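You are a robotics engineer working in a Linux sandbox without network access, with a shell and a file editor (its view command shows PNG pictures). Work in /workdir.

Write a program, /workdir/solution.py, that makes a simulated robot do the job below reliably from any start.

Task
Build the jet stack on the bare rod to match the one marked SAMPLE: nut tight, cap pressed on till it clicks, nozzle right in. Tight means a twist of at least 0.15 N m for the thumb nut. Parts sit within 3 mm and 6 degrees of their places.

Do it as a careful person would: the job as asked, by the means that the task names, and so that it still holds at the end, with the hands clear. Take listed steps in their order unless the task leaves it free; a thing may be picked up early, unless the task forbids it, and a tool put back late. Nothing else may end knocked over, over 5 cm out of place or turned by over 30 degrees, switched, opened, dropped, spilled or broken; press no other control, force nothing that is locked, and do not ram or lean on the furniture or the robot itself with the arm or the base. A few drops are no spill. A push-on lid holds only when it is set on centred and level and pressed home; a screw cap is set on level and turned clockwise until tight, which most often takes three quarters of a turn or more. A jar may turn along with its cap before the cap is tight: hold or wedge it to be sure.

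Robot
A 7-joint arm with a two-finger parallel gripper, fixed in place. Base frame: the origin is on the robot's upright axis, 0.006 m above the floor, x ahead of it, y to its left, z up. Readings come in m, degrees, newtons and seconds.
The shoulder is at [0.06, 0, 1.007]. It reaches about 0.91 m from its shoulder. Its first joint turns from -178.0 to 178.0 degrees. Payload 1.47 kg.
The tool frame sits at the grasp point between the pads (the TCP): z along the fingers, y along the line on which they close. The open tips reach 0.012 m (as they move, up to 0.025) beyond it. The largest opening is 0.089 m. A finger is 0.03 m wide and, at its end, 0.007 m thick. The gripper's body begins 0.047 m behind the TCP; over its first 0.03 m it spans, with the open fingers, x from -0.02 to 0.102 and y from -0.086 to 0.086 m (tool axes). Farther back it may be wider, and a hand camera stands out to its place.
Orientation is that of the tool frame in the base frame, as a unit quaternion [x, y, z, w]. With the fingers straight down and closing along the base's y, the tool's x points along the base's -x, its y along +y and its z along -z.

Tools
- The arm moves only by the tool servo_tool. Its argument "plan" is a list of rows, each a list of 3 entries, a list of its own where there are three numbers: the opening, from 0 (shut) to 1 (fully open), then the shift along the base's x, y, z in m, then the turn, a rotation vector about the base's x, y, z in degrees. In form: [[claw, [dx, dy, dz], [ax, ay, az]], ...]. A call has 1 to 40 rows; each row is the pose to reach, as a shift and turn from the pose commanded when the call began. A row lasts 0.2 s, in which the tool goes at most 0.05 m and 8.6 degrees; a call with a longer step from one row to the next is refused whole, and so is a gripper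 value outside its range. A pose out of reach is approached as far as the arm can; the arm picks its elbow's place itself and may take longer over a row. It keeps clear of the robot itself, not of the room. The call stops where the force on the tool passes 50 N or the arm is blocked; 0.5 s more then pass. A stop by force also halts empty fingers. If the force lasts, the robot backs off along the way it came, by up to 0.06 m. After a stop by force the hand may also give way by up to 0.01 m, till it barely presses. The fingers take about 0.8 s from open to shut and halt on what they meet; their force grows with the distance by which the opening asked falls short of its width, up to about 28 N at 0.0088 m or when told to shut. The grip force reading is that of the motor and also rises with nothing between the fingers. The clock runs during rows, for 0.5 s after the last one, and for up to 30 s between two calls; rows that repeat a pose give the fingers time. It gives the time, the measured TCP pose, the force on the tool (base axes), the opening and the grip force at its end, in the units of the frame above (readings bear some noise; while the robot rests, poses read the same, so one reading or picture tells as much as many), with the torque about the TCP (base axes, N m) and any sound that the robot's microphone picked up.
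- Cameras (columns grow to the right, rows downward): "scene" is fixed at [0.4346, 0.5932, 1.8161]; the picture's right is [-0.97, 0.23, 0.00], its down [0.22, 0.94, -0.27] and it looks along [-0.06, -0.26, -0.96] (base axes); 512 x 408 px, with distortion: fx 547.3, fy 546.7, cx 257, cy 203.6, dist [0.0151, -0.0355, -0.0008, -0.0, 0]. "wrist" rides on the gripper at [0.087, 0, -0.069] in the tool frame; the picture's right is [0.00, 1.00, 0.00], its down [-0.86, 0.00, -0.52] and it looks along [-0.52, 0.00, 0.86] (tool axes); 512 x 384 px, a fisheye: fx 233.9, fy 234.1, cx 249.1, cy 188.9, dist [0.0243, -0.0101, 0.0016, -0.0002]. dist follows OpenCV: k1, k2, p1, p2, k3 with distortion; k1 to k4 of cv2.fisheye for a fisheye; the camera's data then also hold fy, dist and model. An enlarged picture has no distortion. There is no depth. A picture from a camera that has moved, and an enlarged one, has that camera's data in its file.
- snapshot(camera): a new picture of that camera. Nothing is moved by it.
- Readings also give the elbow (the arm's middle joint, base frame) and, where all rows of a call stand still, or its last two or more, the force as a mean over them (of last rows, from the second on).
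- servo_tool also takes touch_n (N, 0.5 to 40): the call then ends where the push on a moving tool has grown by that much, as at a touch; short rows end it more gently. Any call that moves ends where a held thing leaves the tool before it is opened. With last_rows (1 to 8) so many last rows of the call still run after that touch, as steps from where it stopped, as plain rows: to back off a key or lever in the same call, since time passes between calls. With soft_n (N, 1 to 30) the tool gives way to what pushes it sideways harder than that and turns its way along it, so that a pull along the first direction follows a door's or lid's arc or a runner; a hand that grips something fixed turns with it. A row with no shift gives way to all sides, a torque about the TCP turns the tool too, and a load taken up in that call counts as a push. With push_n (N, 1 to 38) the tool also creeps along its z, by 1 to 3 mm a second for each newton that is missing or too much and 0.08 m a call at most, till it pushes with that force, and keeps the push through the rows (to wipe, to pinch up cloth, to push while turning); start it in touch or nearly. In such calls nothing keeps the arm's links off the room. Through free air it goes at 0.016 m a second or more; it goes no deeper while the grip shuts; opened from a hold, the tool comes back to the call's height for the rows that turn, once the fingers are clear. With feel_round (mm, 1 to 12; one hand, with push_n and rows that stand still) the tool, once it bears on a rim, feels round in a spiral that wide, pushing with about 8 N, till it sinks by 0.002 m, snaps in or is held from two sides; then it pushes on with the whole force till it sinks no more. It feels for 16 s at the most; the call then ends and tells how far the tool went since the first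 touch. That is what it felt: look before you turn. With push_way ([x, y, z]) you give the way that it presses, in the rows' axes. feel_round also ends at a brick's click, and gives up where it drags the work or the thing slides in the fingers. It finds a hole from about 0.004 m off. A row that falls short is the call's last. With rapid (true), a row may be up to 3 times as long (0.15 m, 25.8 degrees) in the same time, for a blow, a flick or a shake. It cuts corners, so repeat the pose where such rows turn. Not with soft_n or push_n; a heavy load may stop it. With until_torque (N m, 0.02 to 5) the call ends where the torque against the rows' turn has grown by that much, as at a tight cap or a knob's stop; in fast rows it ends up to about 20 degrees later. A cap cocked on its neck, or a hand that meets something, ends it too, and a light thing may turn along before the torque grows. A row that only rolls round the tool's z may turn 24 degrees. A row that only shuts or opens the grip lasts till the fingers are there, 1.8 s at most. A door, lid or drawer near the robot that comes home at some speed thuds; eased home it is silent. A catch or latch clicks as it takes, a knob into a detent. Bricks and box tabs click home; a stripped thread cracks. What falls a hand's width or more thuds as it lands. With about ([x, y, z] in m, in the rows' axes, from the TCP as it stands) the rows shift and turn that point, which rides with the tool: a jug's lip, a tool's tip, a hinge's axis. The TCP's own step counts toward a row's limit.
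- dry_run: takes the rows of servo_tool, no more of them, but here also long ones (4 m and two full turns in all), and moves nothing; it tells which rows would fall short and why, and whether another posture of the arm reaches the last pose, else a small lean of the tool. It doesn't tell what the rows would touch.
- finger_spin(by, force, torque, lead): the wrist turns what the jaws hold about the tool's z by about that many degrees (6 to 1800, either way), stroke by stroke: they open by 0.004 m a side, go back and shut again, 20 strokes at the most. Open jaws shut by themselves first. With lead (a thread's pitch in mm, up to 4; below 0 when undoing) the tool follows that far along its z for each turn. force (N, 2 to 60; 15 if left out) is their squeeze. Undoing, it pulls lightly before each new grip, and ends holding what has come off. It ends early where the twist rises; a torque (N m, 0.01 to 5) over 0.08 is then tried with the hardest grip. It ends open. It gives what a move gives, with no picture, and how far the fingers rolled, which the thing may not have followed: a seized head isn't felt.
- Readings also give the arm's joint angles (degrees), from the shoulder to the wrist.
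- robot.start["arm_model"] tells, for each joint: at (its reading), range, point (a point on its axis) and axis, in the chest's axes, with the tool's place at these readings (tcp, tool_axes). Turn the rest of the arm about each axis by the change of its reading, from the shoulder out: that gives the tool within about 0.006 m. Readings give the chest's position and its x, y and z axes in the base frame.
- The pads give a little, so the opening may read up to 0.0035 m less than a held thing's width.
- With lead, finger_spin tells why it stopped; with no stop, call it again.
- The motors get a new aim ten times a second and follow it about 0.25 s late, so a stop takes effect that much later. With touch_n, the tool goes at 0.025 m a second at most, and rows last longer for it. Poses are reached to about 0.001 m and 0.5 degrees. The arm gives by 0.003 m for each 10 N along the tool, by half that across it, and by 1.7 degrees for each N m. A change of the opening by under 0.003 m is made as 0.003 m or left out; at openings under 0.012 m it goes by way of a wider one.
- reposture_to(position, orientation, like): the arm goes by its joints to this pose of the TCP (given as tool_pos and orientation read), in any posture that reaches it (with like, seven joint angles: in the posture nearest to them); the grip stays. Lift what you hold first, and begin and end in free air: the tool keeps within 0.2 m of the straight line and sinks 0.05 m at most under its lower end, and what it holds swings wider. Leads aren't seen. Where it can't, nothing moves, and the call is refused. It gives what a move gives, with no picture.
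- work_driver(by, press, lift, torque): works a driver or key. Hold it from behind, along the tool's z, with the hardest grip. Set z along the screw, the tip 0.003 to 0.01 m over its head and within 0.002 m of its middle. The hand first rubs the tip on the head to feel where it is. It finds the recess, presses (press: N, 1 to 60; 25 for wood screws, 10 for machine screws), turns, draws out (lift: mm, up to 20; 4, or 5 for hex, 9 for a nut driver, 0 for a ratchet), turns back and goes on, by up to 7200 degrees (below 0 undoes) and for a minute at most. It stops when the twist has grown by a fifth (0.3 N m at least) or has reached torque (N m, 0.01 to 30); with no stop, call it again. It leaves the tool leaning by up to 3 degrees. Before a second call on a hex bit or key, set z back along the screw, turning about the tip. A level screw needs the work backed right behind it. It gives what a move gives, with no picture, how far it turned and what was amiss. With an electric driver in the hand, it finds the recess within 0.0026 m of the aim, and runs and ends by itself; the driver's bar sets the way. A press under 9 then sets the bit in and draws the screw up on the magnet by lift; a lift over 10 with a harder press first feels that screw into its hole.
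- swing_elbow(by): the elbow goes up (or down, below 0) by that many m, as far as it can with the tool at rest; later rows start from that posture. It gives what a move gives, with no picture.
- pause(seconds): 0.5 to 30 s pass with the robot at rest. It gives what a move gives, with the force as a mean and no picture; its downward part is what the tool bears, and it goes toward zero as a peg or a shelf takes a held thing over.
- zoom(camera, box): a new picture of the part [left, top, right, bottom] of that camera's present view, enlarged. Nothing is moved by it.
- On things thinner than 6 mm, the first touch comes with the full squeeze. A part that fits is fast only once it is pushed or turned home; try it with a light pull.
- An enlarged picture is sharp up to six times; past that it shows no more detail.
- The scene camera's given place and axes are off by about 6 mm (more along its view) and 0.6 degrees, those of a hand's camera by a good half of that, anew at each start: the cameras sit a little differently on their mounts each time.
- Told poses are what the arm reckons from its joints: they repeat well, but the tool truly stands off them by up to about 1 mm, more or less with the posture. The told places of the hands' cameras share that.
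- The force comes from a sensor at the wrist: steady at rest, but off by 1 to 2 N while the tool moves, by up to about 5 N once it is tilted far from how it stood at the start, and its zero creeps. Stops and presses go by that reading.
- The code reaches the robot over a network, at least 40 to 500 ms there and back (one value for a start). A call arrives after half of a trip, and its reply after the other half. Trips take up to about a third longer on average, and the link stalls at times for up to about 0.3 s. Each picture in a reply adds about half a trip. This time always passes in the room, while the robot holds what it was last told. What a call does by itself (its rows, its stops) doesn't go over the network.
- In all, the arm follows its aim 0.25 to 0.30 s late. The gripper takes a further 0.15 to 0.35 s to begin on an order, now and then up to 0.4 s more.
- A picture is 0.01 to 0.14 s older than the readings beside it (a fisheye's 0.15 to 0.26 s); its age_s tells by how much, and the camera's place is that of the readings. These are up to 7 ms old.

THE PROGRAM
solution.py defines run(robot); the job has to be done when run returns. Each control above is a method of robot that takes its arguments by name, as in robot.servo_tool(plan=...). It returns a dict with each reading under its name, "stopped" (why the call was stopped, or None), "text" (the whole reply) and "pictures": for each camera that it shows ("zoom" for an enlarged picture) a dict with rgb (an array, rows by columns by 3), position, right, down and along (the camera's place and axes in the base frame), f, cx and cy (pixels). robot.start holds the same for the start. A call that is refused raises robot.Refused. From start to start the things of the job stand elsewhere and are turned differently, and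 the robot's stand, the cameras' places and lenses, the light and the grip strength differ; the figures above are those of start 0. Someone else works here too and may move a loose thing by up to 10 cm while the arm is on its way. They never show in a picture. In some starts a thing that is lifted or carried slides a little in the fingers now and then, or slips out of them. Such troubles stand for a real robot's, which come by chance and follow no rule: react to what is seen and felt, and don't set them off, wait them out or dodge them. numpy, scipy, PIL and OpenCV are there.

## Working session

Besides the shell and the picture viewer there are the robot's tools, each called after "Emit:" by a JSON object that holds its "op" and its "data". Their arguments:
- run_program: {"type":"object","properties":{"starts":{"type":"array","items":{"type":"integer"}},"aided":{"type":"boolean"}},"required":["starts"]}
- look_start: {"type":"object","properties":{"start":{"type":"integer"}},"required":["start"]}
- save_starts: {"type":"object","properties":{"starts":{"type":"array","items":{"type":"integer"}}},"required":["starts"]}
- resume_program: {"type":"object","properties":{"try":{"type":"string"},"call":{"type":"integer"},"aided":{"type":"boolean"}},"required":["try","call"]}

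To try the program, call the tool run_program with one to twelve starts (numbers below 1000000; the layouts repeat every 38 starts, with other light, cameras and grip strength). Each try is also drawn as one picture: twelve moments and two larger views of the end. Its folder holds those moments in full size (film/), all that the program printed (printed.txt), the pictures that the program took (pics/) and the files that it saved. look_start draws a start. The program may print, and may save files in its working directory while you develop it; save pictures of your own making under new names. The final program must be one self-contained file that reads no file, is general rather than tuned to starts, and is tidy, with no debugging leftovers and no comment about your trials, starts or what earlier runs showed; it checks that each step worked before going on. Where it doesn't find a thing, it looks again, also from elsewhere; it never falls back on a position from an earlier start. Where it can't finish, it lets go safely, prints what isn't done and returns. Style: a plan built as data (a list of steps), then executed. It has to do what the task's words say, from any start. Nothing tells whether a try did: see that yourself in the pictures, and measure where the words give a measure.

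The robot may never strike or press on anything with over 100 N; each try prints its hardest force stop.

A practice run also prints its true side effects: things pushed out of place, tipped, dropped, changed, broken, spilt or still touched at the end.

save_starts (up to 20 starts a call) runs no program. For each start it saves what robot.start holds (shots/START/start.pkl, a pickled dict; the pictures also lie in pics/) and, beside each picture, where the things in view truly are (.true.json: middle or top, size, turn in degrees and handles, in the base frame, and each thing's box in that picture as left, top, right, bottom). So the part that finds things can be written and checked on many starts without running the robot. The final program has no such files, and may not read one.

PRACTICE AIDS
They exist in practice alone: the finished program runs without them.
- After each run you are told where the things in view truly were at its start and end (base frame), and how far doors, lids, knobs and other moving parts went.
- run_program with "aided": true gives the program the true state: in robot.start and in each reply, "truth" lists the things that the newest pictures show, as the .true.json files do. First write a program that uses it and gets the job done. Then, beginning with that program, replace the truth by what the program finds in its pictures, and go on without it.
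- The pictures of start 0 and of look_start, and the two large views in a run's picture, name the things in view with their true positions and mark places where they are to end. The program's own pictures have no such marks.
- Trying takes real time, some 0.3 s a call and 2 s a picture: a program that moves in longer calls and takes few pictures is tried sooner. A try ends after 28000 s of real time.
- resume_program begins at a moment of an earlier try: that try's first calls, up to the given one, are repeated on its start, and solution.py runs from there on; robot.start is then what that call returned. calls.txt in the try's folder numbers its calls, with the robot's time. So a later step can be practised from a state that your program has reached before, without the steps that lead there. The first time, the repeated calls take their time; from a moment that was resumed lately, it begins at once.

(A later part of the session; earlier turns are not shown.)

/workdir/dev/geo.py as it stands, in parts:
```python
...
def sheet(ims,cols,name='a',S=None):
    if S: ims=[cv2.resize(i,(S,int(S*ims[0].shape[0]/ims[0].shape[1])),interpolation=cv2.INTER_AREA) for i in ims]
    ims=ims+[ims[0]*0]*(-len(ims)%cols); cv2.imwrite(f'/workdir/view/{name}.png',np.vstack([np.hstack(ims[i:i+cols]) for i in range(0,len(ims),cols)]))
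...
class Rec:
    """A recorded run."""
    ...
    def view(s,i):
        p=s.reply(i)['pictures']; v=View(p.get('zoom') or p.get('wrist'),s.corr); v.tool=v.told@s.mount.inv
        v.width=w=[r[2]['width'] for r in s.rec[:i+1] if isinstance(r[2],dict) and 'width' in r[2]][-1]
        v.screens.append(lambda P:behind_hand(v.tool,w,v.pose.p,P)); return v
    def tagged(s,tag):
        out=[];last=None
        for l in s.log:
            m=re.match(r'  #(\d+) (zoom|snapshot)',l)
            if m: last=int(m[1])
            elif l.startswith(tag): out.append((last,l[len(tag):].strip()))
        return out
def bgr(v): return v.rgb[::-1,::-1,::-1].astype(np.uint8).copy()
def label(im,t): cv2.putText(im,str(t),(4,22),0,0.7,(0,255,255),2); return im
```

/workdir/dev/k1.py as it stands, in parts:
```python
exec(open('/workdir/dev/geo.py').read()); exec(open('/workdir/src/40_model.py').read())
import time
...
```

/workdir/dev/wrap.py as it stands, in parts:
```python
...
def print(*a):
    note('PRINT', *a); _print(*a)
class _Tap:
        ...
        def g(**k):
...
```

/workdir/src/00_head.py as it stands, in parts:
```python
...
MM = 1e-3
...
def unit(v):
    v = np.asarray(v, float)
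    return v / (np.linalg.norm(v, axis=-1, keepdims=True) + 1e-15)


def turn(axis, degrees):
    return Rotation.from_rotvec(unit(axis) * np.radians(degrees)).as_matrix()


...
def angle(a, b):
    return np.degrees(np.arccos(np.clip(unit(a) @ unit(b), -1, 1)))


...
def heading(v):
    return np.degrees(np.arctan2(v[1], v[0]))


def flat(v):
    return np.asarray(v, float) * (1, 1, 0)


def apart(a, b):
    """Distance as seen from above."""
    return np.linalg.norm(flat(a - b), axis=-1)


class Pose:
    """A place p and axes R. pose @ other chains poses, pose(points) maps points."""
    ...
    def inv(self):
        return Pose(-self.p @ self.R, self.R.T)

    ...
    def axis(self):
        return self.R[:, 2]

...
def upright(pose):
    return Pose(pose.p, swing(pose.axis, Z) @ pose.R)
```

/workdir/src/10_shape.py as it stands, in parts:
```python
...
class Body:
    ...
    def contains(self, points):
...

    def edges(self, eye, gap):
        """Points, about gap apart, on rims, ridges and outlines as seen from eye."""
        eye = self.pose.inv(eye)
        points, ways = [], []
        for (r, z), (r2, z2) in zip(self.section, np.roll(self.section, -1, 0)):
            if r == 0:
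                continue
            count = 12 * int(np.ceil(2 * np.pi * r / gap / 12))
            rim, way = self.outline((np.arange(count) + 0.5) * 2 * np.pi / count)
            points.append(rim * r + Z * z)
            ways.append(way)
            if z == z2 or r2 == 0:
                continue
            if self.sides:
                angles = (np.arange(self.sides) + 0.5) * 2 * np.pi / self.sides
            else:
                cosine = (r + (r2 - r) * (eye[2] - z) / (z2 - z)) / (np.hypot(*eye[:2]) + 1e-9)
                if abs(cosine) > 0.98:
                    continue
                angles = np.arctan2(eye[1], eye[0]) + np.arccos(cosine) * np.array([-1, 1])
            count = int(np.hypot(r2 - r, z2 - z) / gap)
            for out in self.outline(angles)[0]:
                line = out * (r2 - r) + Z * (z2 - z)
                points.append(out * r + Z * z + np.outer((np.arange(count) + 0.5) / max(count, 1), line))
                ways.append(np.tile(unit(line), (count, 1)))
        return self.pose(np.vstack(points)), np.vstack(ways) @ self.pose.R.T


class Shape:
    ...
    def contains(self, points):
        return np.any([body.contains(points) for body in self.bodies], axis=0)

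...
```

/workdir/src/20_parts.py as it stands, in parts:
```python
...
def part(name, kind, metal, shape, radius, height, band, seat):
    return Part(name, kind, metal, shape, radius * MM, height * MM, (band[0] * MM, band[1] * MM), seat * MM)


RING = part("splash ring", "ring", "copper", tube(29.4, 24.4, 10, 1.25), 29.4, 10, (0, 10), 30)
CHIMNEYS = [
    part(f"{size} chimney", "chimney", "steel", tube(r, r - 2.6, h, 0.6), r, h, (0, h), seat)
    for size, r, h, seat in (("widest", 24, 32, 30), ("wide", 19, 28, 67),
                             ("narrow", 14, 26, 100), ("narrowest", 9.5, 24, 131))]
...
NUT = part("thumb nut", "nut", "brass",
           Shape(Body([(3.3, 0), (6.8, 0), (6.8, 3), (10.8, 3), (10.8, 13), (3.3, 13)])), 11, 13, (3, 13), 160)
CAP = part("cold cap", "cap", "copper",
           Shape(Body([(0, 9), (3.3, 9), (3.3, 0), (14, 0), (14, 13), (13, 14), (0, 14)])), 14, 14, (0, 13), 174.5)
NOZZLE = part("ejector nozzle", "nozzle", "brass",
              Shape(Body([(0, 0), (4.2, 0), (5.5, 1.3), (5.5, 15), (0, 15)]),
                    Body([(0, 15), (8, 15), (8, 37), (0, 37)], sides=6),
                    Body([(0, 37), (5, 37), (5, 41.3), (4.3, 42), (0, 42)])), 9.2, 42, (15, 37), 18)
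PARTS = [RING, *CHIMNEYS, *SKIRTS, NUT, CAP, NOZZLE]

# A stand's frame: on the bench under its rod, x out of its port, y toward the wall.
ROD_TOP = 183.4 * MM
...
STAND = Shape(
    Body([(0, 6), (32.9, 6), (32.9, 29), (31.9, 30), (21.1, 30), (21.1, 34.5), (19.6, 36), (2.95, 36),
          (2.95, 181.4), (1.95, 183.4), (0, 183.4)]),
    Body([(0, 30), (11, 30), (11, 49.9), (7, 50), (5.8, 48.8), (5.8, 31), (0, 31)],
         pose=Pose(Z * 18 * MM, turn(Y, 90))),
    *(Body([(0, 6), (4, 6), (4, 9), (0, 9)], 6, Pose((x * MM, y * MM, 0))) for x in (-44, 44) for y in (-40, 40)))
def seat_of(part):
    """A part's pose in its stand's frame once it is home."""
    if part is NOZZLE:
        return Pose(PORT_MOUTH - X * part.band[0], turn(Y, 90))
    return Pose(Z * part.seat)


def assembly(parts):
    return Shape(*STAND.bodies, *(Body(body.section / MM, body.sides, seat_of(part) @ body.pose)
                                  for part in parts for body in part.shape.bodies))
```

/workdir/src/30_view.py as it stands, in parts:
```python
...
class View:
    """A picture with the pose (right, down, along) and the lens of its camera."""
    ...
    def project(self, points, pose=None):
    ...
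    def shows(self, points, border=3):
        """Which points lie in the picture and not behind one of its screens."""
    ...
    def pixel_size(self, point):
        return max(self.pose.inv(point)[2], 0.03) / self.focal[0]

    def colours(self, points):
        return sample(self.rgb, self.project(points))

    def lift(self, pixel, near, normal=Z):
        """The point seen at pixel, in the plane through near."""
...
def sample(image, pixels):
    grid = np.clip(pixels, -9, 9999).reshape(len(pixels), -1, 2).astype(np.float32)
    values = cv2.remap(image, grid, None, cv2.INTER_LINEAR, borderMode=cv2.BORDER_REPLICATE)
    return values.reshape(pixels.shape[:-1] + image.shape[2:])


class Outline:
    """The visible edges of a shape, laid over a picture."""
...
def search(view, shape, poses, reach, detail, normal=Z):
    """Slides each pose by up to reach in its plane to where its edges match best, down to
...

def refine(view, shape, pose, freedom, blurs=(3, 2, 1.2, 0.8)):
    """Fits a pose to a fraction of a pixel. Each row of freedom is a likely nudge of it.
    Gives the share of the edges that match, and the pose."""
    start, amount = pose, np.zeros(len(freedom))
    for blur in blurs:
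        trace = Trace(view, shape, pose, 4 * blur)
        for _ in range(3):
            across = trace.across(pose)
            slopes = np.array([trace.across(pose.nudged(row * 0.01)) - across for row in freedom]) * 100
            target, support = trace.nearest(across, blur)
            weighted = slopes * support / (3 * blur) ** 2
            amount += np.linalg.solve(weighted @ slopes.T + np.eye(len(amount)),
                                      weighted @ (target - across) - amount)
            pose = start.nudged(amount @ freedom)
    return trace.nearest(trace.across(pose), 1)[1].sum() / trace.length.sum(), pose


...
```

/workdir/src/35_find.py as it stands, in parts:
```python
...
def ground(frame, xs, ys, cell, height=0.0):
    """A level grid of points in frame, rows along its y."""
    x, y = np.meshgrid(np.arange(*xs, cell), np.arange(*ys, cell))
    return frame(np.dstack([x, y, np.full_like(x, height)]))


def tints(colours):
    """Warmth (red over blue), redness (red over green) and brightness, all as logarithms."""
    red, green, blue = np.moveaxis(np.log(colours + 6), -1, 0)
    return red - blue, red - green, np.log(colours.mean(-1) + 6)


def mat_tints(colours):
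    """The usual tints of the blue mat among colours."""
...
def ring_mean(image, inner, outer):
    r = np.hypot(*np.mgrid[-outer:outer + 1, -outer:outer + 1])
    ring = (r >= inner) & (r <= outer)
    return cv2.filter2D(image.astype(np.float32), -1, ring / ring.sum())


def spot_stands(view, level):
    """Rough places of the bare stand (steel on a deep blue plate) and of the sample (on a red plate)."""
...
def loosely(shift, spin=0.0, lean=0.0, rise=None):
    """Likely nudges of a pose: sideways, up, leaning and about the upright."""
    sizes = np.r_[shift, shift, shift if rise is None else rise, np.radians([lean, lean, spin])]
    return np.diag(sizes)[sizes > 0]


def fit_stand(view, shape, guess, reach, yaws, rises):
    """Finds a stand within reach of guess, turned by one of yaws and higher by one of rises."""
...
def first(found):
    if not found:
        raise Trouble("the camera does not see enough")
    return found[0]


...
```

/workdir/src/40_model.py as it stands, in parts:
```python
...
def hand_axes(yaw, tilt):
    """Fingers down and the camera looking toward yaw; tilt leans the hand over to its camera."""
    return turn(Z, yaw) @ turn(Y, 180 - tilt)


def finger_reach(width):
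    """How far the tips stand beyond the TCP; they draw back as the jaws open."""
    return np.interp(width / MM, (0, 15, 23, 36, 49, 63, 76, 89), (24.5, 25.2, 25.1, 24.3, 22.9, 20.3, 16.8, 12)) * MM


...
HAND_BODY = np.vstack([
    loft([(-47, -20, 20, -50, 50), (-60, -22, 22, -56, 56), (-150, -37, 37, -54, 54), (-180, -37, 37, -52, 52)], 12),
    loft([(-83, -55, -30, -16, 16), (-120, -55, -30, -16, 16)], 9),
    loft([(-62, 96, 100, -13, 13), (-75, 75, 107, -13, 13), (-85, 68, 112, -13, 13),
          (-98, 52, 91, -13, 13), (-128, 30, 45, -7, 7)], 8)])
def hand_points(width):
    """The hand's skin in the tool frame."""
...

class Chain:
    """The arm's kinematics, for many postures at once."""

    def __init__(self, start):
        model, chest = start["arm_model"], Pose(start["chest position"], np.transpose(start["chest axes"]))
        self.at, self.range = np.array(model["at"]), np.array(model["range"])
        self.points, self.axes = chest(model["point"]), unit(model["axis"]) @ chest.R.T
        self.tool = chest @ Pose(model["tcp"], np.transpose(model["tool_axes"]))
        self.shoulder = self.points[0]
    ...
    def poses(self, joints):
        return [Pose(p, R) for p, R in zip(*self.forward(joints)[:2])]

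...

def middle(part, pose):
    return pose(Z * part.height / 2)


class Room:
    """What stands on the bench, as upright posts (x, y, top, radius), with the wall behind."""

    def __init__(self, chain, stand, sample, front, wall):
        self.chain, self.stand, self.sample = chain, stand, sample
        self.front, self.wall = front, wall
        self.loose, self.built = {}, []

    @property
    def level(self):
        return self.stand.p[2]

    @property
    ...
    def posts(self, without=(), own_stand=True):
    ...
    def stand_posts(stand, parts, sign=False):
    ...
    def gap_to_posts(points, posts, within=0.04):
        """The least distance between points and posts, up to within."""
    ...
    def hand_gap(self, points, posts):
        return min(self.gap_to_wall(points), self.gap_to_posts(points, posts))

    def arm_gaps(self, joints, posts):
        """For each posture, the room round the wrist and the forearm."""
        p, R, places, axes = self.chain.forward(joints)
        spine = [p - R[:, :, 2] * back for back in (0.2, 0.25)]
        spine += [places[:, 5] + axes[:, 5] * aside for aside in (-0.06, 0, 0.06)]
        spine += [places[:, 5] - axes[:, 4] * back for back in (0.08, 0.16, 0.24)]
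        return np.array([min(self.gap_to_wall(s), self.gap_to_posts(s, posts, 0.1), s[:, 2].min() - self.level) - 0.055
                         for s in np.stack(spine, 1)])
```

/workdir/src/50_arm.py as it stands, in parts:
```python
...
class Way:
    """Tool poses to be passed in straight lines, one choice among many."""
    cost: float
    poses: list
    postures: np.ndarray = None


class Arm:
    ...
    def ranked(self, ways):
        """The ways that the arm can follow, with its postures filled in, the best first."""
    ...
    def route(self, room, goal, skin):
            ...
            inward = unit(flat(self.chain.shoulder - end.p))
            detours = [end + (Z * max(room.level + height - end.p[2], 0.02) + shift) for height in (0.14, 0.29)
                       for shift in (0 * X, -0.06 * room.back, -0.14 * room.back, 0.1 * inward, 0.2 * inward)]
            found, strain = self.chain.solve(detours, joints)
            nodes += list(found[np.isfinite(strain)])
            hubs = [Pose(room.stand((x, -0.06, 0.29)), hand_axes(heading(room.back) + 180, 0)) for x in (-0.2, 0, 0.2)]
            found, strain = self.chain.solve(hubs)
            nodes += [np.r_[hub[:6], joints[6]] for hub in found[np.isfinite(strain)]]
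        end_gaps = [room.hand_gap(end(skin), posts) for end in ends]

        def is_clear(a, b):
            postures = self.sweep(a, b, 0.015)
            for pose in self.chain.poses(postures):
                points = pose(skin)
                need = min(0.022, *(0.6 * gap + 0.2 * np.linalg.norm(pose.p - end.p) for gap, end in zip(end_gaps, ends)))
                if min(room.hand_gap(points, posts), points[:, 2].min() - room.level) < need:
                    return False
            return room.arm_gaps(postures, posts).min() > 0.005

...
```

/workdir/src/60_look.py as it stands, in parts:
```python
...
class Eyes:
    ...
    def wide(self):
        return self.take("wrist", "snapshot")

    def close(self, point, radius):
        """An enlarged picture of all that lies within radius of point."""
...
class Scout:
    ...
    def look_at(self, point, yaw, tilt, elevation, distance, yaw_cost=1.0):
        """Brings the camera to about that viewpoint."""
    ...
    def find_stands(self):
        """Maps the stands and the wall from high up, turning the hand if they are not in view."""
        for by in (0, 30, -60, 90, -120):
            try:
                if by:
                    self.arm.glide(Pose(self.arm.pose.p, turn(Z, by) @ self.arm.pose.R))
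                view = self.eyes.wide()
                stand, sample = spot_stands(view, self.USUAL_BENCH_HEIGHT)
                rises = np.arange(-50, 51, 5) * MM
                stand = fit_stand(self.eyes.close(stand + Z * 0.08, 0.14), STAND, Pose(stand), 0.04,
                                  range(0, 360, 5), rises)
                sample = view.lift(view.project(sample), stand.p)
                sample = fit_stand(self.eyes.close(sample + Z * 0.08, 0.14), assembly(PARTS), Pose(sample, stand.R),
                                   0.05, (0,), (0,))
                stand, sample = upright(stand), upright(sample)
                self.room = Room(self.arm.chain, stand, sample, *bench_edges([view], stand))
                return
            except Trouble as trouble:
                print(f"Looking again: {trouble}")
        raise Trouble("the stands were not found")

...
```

View /workdir/view/a.png

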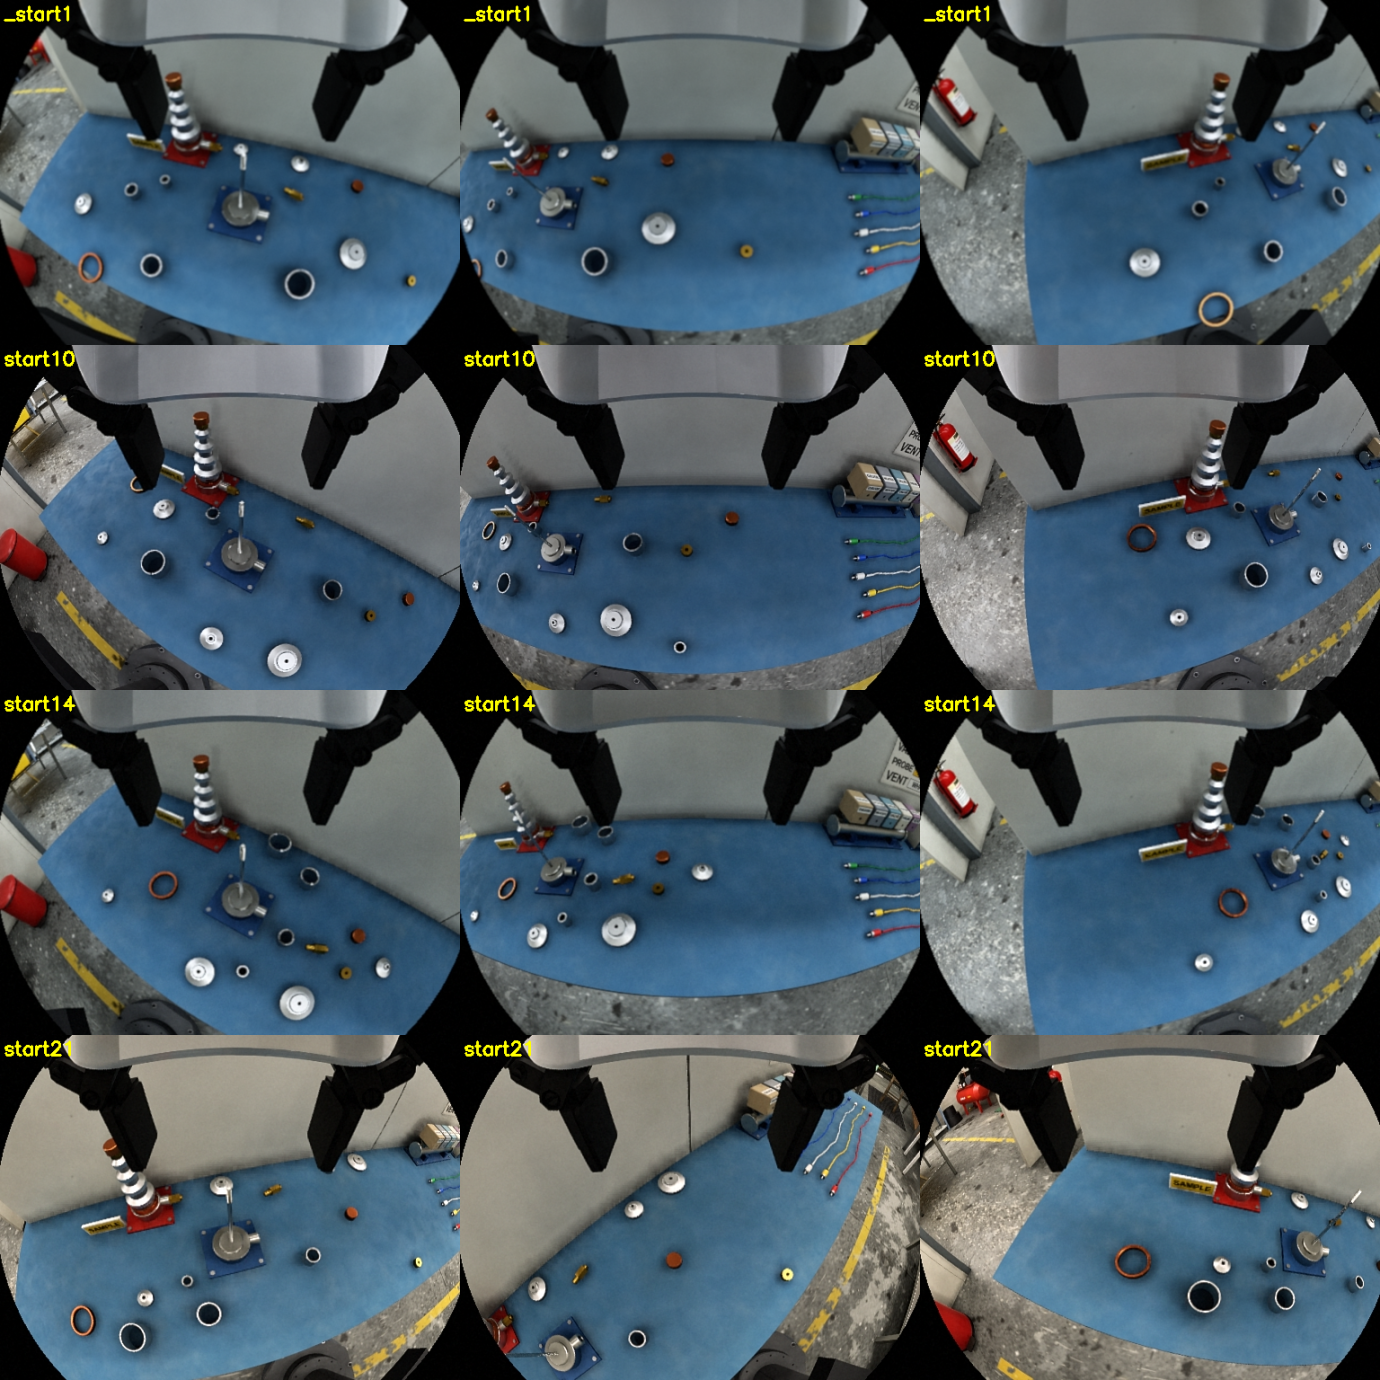

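View /workdir/view/b.png

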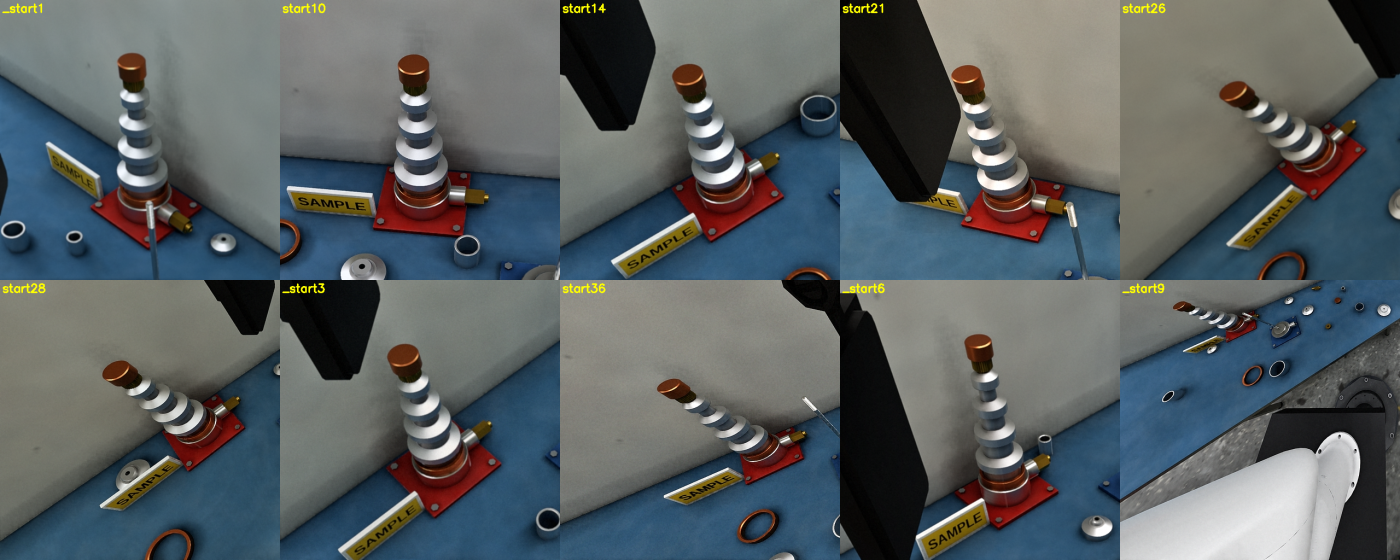

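```bash
cd /workdir && python - <<'E'
s=open('src/10_shape.py').read()
s=s.replace('''    def edges(self, eye, gap):
        """The edge points that the thing itself leaves in sight, and their directions."""
        points, ways = map(np.vstack, zip(*(body.edges(eye, gap) for body in self.bodies)))
        sight = points[:, None] + unit(eye - points)[:, None] * self.SIGHT[:, None]
        seen = ~self.contains(sight).any(1)
        return points[seen], ways[seen]
''','''    def hides(self, eye, points):
        return self.contains(points[:, None] + unit(eye - points)[:, None] * self.SIGHT[:, None]).any(1)

    def edges(self, eye, gap):
        """The edge points that the thing itself leaves in sight, and their directions."""
        points, ways = map(np.vstack, zip(*(body.edges(eye, gap) for body in self.bodies)))
        seen = ~self.hides(eye, points)
        return points[seen], ways[seen]
''')
open('src/10_shape.py','w').write(s)
s=open('src/40_model.py').read()
s=s.replace('''def middle(part, pose):
    return pose(Z * part.height / 2)


''','')
open('src/40_model.py','w').write(s)
s=open('src/20_parts.py').read()
s+='''

def middle(part, pose):
    return pose(Z * part.height / 2)


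def resting(part, spot, axes):
    """A part's pose with those axes and its middle over spot, which is on the bench."""
    lying = NOZZLE_FLAT if part is NOZZLE else part.radius
    height = part.height / 2 if abs(axes[2, 2]) > 0.7 else lying
    return Pose(spot + Z * height - axes[:, 2] * part.height / 2, axes)


def lying_axes(yaw):
    return turn(Z, yaw) @ turn(Y, 90)
'''
s=s.replace("PARTS = [RING","NOZZLE_FLAT = 8 * MM\nPARTS = [RING")
open('src/20_parts.py','w').write(s)
E
cat > /tmp/t.py <<'E'
exec(open('/workdir/dev/geo.py').read())
import time
rng=np.random.default_rng(0); out=[]
for d in sorted(glob.glob('/workdir/runs/013*')):
    r=Rec(os.path.basename(d))
    for i,n in r.tagged('part'):
        v=r.view(i); c=np.array(r.truth[n]['centre']); c[2]=r.stand.p[2]; g=c+flat(rng.normal(0,.006,3)); res=[]
        mat=mat_tints(v.rgb[::4,::4].reshape(-1,3))
        for p in PARTS:
            ax=[lying_axes(y) for y in range(0,360,10)] if p is NOZZLE else [np.eye(3)]
            f=search(v,p.shape,[resting(p,g,a) for a in ax],0.03,1*MM)
            if not f: continue
            try: m,pose=refine(v,p.shape,f[0][1],loosely(2*MM,6*(p is NOZZLE),0,0.4*MM))
            except Trouble: continue
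            res.append((m,f[0][0],p,pose))
        res.sort(key=lambda a:-a[0]); own=[a for a in res if a[2].name==n]; oth=[a for a in res if a[2].name!=n]
        if not own: print(d,n,'hidden'); continue
        m,sm,p,pose=own[0]
        a=np.arange(0,6.28,.2); rr={'ring':27.5*MM,'chimney':p.radius-1*MM}.get(p.kind,0.7*p.radius)
        P=pose(np.c_[rr*np.cos(a),rr*np.sin(a),0*a+(p.height if p.kind!='skirt' else .012)]) if p is not NOZZLE else pose(np.outer(np.linspace(.004,.04,20),Z))
        t=[np.median(x) for x in tints(v.colours(P))]
        out.append((n,m,sm,oth[0][0],oth[0][2].name,(middle(p,pose)-r.truth[n]['centre'])*1e3,t,mat,d[-7:]))
pickle.dump(out,open('/tmp/o.pkl','wb'))
for p in PARTS:
    o=[x for x in out if x[0]==p.name]
    print(p.name,'own',np.array([x[1] for x in o]),'\n   other',np.array([x[3] for x in o]),set(x[4] for x in o if x[3]>x[1]-.1),'err',np.abs([x[5] for x in o]).max(0))
    T=np.array([x[6] for x in o]); print('   tint',T.min(0),T.max(0))
M=np.array([x[7] for x in out]); print(M.min(0),M.max(0))
E
time python /tmp/t.py
```

```text
splash ring own [0.7  0.86 0.81 0.76 0.74 0.84 0.78 0.7  0.73 0.8 ] 
   other [0.38 0.44 0.37 0.39 0.44 0.41 0.42 0.39 0.35 0.36] set() err [1.13 0.94 0.99]
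   tint [0.56 0.19 3.87] [1.88 0.85 5.26]
widest chimney own [0.7  0.77 0.85 0.8  0.7  0.76 0.8  0.75 0.8  0.79] 
   other [0.27 0.29 0.38 0.34 0.25 0.34 0.37 0.33 0.29 0.32] set() err [1.21 1.43 1.27]
   tint [-0.06 -0.04  4.91] [0.09 0.05 5.56]
wide chimney own [0.71 0.83 0.84 0.73 0.68 0.8  0.32 0.81 0.67 0.75] 
   other [0.24 0.27 0.31 0.29 0.32 0.29 0.33 0.33 0.32 0.3 ] {'thumb nut'} err [1.39 2.38 0.91]
   tint [-0.24 -0.17  4.36] [0.07 0.01 5.56]
narrow chimney own [0.7  0.82 0.71 0.76 0.67 0.75 0.75 0.72 0.73 0.75] 
   other [0.41 0.45 0.35 0.44 0.42 0.43 0.43 0.42 0.43 0.35] set() err [1.23 1.52 1.04]
   tint [-0.08 -0.05  5.05] [0.08 0.04 5.44]
narrowest chimney own [0.72 0.69 0.65 0.77 0.62 0.71 0.69 0.74 0.86 0.77] 
   other [0.25 0.3  0.28 0.29 0.27 0.26 0.27 0.3  0.31 0.24] set() err [2.33 1.25 0.95]
   tint [-0.07 -0.06  4.65] [0.1  0.05 5.54]
widest skirt own [0.74 0.84 0.79 0.72 0.71 0.74 0.77 0.81 0.79 0.88] 
   other [0.38 0.42 0.35 0.31 0.33 0.36 0.43 0.32 0.4  0.4 ] set() err [1.45 1.76 0.95]
   tint [-0.08 -0.04  4.83] [0.1  0.04 5.35]
wide skirt own [0.77 0.83 0.76 0.7  0.72 0.59 0.7  0.87 0.79 0.85] 
   other [0.59 0.46 0.63 0.48 0.49 0.46 0.36 0.61 0.5  0.53] set() err [1.45 1.57 1.1 ]
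   tint [-0.06 -0.05  4.79] [0.13 0.03 5.29]
narrow skirt own [0.6  0.85 0.69 0.73 0.86 0.88 0.78 0.86 0.8  0.8 ] 
   other [0.27 0.37 0.36 0.31 0.44 0.36 0.31 0.35 0.35 0.3 ] set() err [1.63 1.61 1.01]
   tint [-0.06 -0.07  4.74] [0.11 0.02 5.37]
narrowest skirt own [0.66 0.79 0.82 0.82 0.81 0.8  0.78 0.78 0.82 0.81] 
   other [0.31 0.25 0.27 0.3  0.23 0.31 0.26 0.32 0.25 0.39] set() err [1.48 2.04 0.94]
   tint [-0.08 -0.07  4.6 ] [0.14 0.06 5.26]
thumb nut own [0.77 0.85 0.79 0.91 0.78 0.74 0.81 0.83 0.88 0.85] 
   other [0.23 0.29 0.24 0.28 0.23 0.21 0.25 0.27 0.26 0.3 ] set() err [1.42 1.14 0.74]
   tint [ 0.51 -0.    4.04] [1.72 0.32 5.42]
cold cap own [0.79 0.84 0.83 0.87 0.75 0.84 0.8  0.88 0.88 0.82] 
   other [0.27 0.29 0.3  0.27 0.24 0.26 0.3  0.37 0.27 0.28] set() err [1.45 1.75 0.86]
   tint [1.54 0.73 3.88] [1.77 0.82 4.4 ]
ejector nozzle own [0.75 0.78 0.67 0.86 0.71 0.68 0.83 0.47 0.78 0.81] 
   other [0.23 0.3  0.29 0.35 0.28 0.3  0.27 0.34 0.26 0.27] set() err [1.61 2.09 0.85]
   tint [1.44 0.2  3.84] [1.76 0.33 4.37]
[-0.88 -0.58  4.13] [-0.56 -0.38  4.98]
real	0m54.626s
user	0m54.637s
sys	0m0.116s
```

```bash
cd /workdir && cat > /tmp/t2.py <<'E'
exec(open('/workdir/dev/geo.py').read())
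out=pickle.load(open('/tmp/o.pkl','rb')); ims=[]
for x in out:
    if x[1]<.63 or x[3]>.58:
        r=Rec('013*'+x[-1]); i=[i for i,n in r.tagged('part') if n==x[0]][0]; ims.append(label(bgr(r.view(i)),f'{x[-1]} {x[0]} {x[1]:.2f} {x[4]} {x[3]:.2f}'))
sheet(ims,4,'a',350)
E
python /tmp/t2.py
```

```text
(no output)
```

View /workdir/view/a.png

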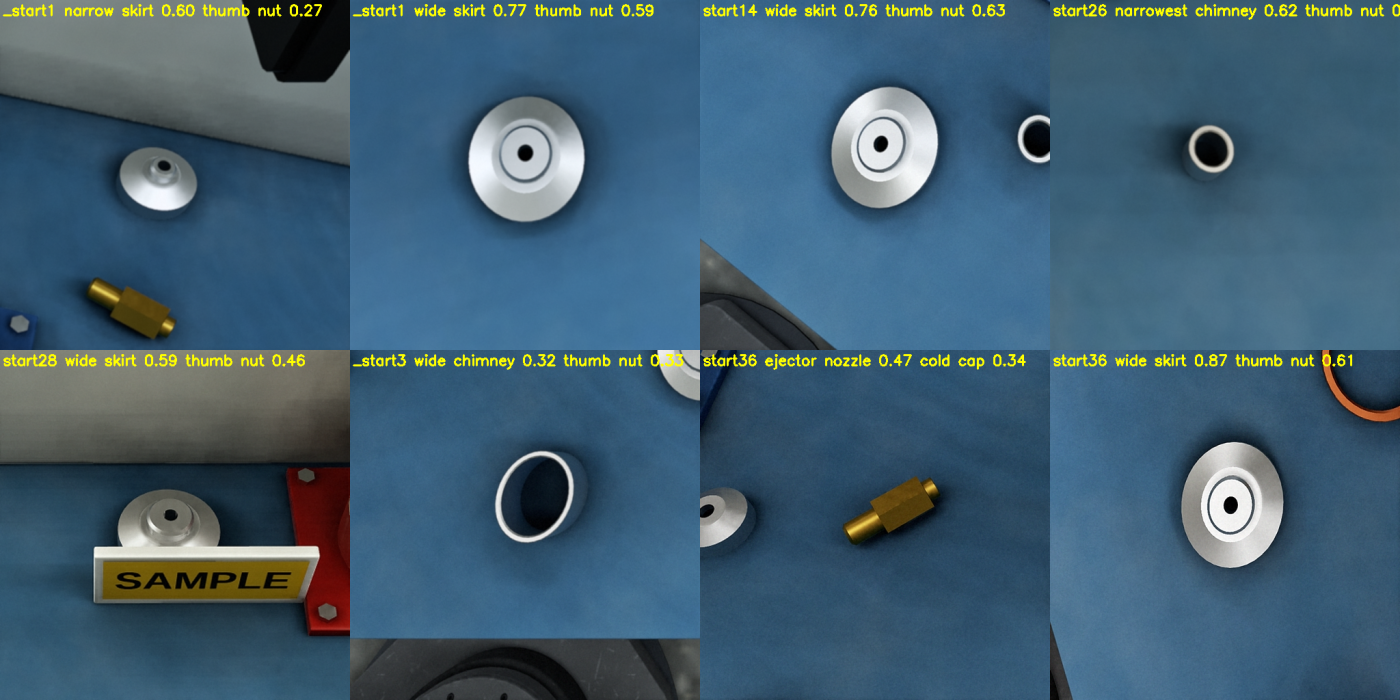

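```bash
cd /workdir && tail -3 runs/013_start3/calls.txt && python - <<'E'
s=open('src/35_find.py').read()
s+='''

def blobs(view, room, spot, reach):
    """Rough places of what stands out from the mat within reach of spot, the nearest first."""
    cell, x = 2 * MM, room.stand.inv(spot)[0]
    points = ground(room.stand, (x - reach - 0.05, x + reach + 0.05), (room.front + 6 * MM, room.wall - 4 * MM), cell)
    colours = view.colours(points)
    seen = view.shows(points) & ~behind_posts(room.posts(), view.pose.p, points, 5 * MM)
    odd = seen & (tints(colours)[0] > 0.55 * mat_tints(colours[seen])[0])
    on_mat = ring_mean(seen & ~odd, 19, 23) >= 0.6 * ring_mean(seen, 19, 23)
    _, _, boxes, centres = cv2.connectedComponentsWithStats(cv2.dilate(odd.astype(np.uint8), np.ones((3, 3))))
    places = [view.lift(view.project(points[row, column]), points[row, column] + Z * 0.015) - Z * 0.015
              for box, (column, row) in zip(boxes[1:], centres[1:].astype(int)) if box[4] > 24 and on_mat[row, column]]
    return sorted((place for place in places if apart(place, spot) < reach), key=lambda place: apart(place, spot))


def fit_part(view, part, poses, reach, freedom, normal=Z):
    """The best fit of a part near any of poses: how well its edges and its metal match, and its pose."""
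    fits = [(0.0, poses[0])]
    for _, pose in search(view, part.shape, poses, reach, 1.2 * MM, normal)[:4]:
        try:
            pose = first(search(view, part.shape, [pose], min(reach, 12 * MM), 0.5 * MM, normal))[1]
            fits.append(refine(view, part.shape, pose, freedom))
        except Trouble:
            continue
    match, pose = max(fits, key=lambda fit: fit[0])
    return match * (match > 0 and has_colour(view, part, pose)), pose


def has_colour(view, part, pose):
    """Whether a part at pose is of the right metal: steel is grey, copper and brass are warm."""
    line = Outline(view, part.shape, pose)
    step = line.normals * 0.8 * MM / view.pixel_size(pose.p)
    warmth = np.maximum(*(tints(sample(view.rgb, line.pixels + side))[0] for side in (step, -step)))
    return (np.median(warmth) > 0.35) == (part.metal != "steel")


def fit_resting(view, part, poses, reach):
    lying = abs(poses[0].axis[2]) < 0.7
    return fit_part(view, part, poses, reach, loosely(2 * MM, 6 * lying, 0, 0.5 * MM))


def identify(view, spot, parts):
    """Which of parts is on the bench near spot, as (match, pose, part)."""
    fits = []
    for part in parts:
        axes = [lying_axes(yaw) for yaw in range(0, 360, 8)] if part is NOZZLE else [np.eye(3)]
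        fits.append((*fit_resting(view, part, [resting(part, spot, R) for R in axes], part.radius + 0.012), part))
    return max(fits, key=lambda fit: fit[0])
'''
open('src/35_find.py','w').write(s)
s=open('src/40_model.py').read()
s=s.replace('''class Chain:''','''def behind_posts(posts, eye, points, margin):
    """Which points upright posts (x, y, top, radius) hide from eye."""
    rays, hidden = eye - points, np.zeros(points.shape[:-1], bool)
    run, rise = flat(rays), np.maximum(rays[..., 2], 1e-6)
    for post in posts:
        under = np.minimum((post[2] + margin - points[..., 2]) / rise, 1)
        nearest = np.clip(((post[:3] - points) * run).sum(-1) / ((run * run).sum(-1) + 1e-12), 0, np.maximum(under, 0))
        hidden |= (under > 0) & (apart(points + rays * nearest[..., None], post[:3]) < post[3] + margin)
    return hidden


class Chain:''')
open('src/40_model.py','w').write(s)
s=open('src/30_view.py').read()
s=s.replace("blurs=(3, 2, 1.2, 0.8)):","blurs=(5, 3, 2, 1.2, 0.8)):")
open('src/30_view.py','w').write(s)
E
cat > dev/f2.py <<'E'
exec(open('/workdir/dev/geo.py').read())
import time
for d in sorted(glob.glob('/workdir/runs/013*'))[int(sys.argv[1])::2]:
    r=Rec(os.path.basename(d)); Z_={n:i for i,n in r.tagged('part')}; sv=r.tagged('survey'); ms={}; false=[]; t0=time.time(); hit=set()
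    for k,(i,x) in enumerate(sv):
        v=r.view(i)
        for b in blobs(v,r.room,r.stand((float(x),-.02,0)),.27):
            n=min(Z_,key=lambda n:apart(b,r.truth[n]['centre'])); e=apart(b,r.truth[n]['centre'])
            if e>.035: false.append((r.stand.inv(b)[:2]*1e3).round()); continue
            hit.add(n)
            if Z_[n]>i and (k==2 or Z_[n]<sv[k+1][0]) and n not in ms:
                z=r.view(Z_[n]); z.screens.append(lambda P:behind_posts(r.room.posts(),z.pose.p,P,0))
                m,pose,p=identify(z,b,PARTS); ms[n]=m
                if p.name!=n or m<.6: print('   ',n,p.name,m,e)
    print(d[-7:],'missed',set(Z_)-hit,'min %.2f'%min(ms.values()),len(ms),'false',false,'t %.0f'%(time.time()-t0))
E
export OMP_NUM_THREADS=1; python dev/f2.py 0 > /tmp/a & python dev/f2.py 1; wait; cat /tmp/a
```

```text
43 67.7 s snapshot
44 68.2 s zoom
45 68.7 s zoom
start10 missed set() min 0.69 12 false [] t 14
start21 missed set() min 0.72 12 false [] t 14
start28 missed set() min 0.68 12 false [] t 14
start36 missed set() min 0.70 12 false [array([ -65., -210.]), array([  79., -210.]), array([-161., -210.]), array([ 447., -215.]), array([-359., -209.]), array([-208., -209.])] t 14
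_start9 missed set() min 0.75 12 false [] t 14
_start1 missed set() min 0.60 12 false [] t 15
start14 missed set() min 0.65 12 false [] t 14
start26 missed set() min 0.62 12 false [] t 14
_start3 missed set() min 0.70 12 false [] t 14
_start6 missed set() min 0.67 12 false [array([-369., -210.])] t 14
```

```bash
cd /workdir && sed -i 's/room.front + 6 \* MM, room.wall - 4 \* MM/room.front + 9 * MM, room.wall - 5 * MM/' src/35_find.py && python - <<'E'
s=open('src/60_look.py').read()
s=s.replace('''                stand, sample = upright(stand), upright(sample)
''','''                stand = upright(stand)
                sample = upright(Pose(view.lift(view.project(sample.p), stand.p), sample.R))
''')
s+='''
    def look(self, point, radius, without=()):
        """An enlarged picture that knows what the things on the map hide."""
        view, posts = self.eyes.close(point, radius), self.room.posts(without)
        view.screens.append(lambda points: behind_posts(posts, view.pose.p, points, 0))
        return view

    def scan(self, spot, reach):
        """Puts the parts round spot on the map."""
        room = self.room
        for place in blobs(self.eyes.wide(), room, spot, reach):
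            if room.gap_to_posts(place[None], room.posts()) > 4 * MM:
                parts = [part for part in PARTS if part not in room.built]
                match, pose, part = identify(self.look(place + Z * 0.012, 0.055), place, parts)
                note("scan", room.stand.inv(place) * 1e3, part.name, match)
                if match > 0.55:
                    room.loose[part] = pose

    def survey(self, wanted, first_spots=()):
        """Looks over the bench, from more and more places, till the wanted parts are on the map."""
        room = self.room
        spots = [(x, -0.02, 0) for x in (0, 0.3, -0.3)]
        spots += [(x, y, 0) for y in (0.11, -0.13) for x in (-0.44, -0.26, -0.09, 0.09, 0.27, 0.45)]
        for spot in (*first_spots, *room.stand(spots)):
            if all(part in room.loose for part in wanted):
                return
            try:
                self.look_at(spot, heading(room.back), 0, 72, 0.39, yaw_cost=0.3)
                self.scan(spot, 0.27)
            except Trouble as trouble:
                print(f"One view of the bench is left out: {trouble}")
'''
open('src/60_look.py','w').write(s)
s=open('src/50_arm.py').read()
s=s.replace('''        end_gaps = [room.hand_gap(end(skin), posts) for end in ends]
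''','''        end_gaps = [room.travel_gap(end(skin), posts) for end in ends]
''').replace("if min(room.hand_gap(points, posts), points[:, 2].min() - room.level) < need:","if room.travel_gap(pose(skin), posts) < need:").replace("                points = pose(skin)\n","")
s=s.replace("need = min(0.022, *(0.6 * gap + 0.2 * np.linalg.norm(pose.p - end.p) for gap, end in zip(end_gaps, ends)))",
"""need = min(0.02, *(gap - 0.4 * abs(gap) + 0.15 * np.linalg.norm(pose.p - end.p)
                                   for gap, end in zip(end_gaps, ends)))""")
s=s.replace('''    postures: np.ndarray = None
''','''    width: float = 0.0
    postures: np.ndarray = None
''')
open('src/50_arm.py','w').write(s)
s=open('src/40_model.py').read()
s=s.replace('''    def arm_gaps(''','''    def travel_gap(self, points, posts):
        """Also counts the layer over the bench where a part may stand that is not on the map."""
        return min(self.hand_gap(points, posts), points[:, 2].min() - self.level - TALLEST)

    def arm_gaps(''')
open('src/40_model.py','w').write(s)
s=open('src/20_parts.py').read()
s=s.replace("NUT, CAP, NOZZLE]\n","NUT, CAP, NOZZLE]\nTALLEST = CHIMNEYS[0].height\n")
s+='''

def hull(part):
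    """Points round a part."""
    a = np.radians(range(0, 360, 20))
    return np.vstack([np.c_[np.cos(a) * part.radius, np.sin(a) * part.radius, 0 * a + z] for z in (0, part.height)])
'''
open('src/20_parts.py','w').write(s)
E
cat > src/65_grasp.py <<'E'


# ---------------------------------------------------------------- choosing a grasp

PAD = 15 * MM       # half the width of a finger
SQUEEZE = 9 * MM    # how much less than a part's width the jaws are told to open


def pinch(point, yaw, tilt, width, spare):
    """The tool pose whose pads reach down to the height of point, and over point itself
    begin no more than spare above it."""
    axes, side = hand_axes(yaw, tilt), np.copysign(1, tilt)
    ahead = min(PAD * np.cos(np.radians(tilt)), spare / (abs(np.tan(np.radians(tilt))) + 1e-9))
    return Pose(point - turn(Z, yaw) @ X * ahead * side - axes @ (PAD * side, 0, finger_reach(width - 2 * MM)), axes)


def grasps(part, pose):
    """All the ways to take a part off the bench, as (cost, tool pose, width)."""
    if part is NOZZLE:
        foot, yaw = pose(Z * part.band[0]) - Z * (NOZZLE_FLAT - 1.5 * MM), heading(pose.axis)
        for tilt in (0, 8, 15, 22, 30):
            for about in (0, 180):
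                tool = pinch(foot, yaw + about, tilt, 2 * part.radius, 1)
                fingers = pose.inv(tool(hand_points(2 * part.radius)))
                port_side = fingers[np.hypot(fingers[:, 0], fingers[:, 1]) < 0.017, 2].min()
                yield tilt / 100, tool + pose.axis * (part.band[0] + 2.5 * MM - port_side), 2 * part.radius
            for about in (90, 270):
                yield 1, pinch(foot + pose.axis * 6 * MM, yaw + about, tilt, part.height, 3 * MM), part.height
        return
    low = max(part.band[0] + 1.2 * MM, part.band[1] - 16 * MM)
    for tilt in (0, 8, 16, 23, 29, 33, 36, 39):
        for yaw in range(0, 360, 10):
            yield tilt / 60, pinch(pose(Z * low), yaw, tilt, 2 * part.radius, (part.band[1] - low) / 4), 2 * part.radius


def suits(room, part, held, width):
    """Whether a part that is held so (its pose in the tool frame) can be brought all the way home."""
    tool = seat_of(part) @ held.inv
    if part is NOZZLE:
        return abs(held.axis[1]) < 0.1
    if part is NUT and angle(held.axis, -Z) > 2:
        return False
    posts, skin = room.stand_posts(Pose(), room.built), tool(hand_points(width))
    return (room.gap_to_posts(tool(HAND_BODY), posts) > 7 * MM and room.gap_to_posts(skin, posts) > 0.2 * MM
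            and skin[:, 2].min() > 0.02)


def plan_grasps(arm, room, part):
    """Ways from above a part down to a grasp with room for the hand: those that suit its
    seat first, then those that only serve to shift it; roomy ones before tight ones."""
    pose, posts = room.loose[part], room.posts(without=(part,))
    ways = arm.ranked([Way(cost, [tool + Z * (TALLEST + 0.016), tool], width) for cost, tool, width in grasps(part, pose)])
    for way in ways:
        tool = way.poses[1]
        gap = min(room.hand_gap(tool(hand_points(way.width + 10 * MM)), posts),
                  tool(HAND_BODY)[:, 2].min() - room.level, room.arm_gaps(way.postures, posts).min())
        way.cost += 10 * (not suits(room, part, tool.inv @ pose, way.width))
        way.cost += 12 * MM / gap + 20 * (gap < 6 * MM) if gap > 1.5 * MM else np.inf
    return sorted((way for way in ways if np.isfinite(way.cost)), key=lambda way: way.cost)
E
cat > dev/mk_lay.py <<'E'
exec(open('/workdir/dev/geo.py').read())
note=lambda *a:None
L={}
for s in range(38):
    d=pickle.load(open(f'/workdir/shots/{s}/start.pkl','rb')); import json
    T={}
    for f in glob.glob(f'/workdir/shots/{s}/pics/*.true.json'): T.update({t['name']:t for t in json.load(open(f))['things']})
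    v=View(d['pictures']['wrist']); z=T['splash ring']['foot_top_z'][0]
    a,b=spot_stands(v,z); st=upright(fit_stand(v,STAND,Pose(a,turn(Z,heading(b-a)-140)),.04,range(-10,11,5),np.arange(-20,21,5)*MM))
    D=[]
    for p in PARTS[:-1]:
        if p.name not in T: continue
        c=np.array(T[p.name]['centre']); g=c.copy(); g[2]=st.p[2]
        m,pose=fit_resting(v,p,[resting(p,g,np.eye(3))],.015)
        if m>.6: D.append(c-middle(p,pose))
    sm=fit_stand(v,assembly(PARTS),Pose(st((-.15,.125,0)),st.R),.02,(0,),(0,)); sp=v.lift(v.project(sm.p),st.p)
    yaw=heading(sp-st.p)-heading((-150,125)); st=Pose(st.p+np.median(D,0),turn(Z,yaw)); st.p[2]=z
    L[s]=dict(p=st.p,yaw=yaw,T=T); print(s,st.p*1e3,round(yaw,1),len(D),len(T),round(apart(sp,sm.p*0+st.p-np.median(D,0))*1e3),end=' | ')
pickle.dump(L,open('/workdir/dev/lay2.pkl','wb'))
E
python dev/mk_lay.py
```

```text
0 [337.   463.15 734.  ] -3.7 7 12 195 | Traceback (most recent call last):
  File "/workdir/dev/mk_lay.py", line 16, in <module>
    sm=fit_stand(v,assembly(PARTS),Pose(st((-.15,.125,0)),st.R),.02,(0,),(0,)); sp=v.lift(v.project(sm.p),st.p)
  File "/workdir/src/35_find.py", line 64, in fit_stand
    raise Trouble("the stand does not look as it should")
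Trouble: the stand does not look as it should
```

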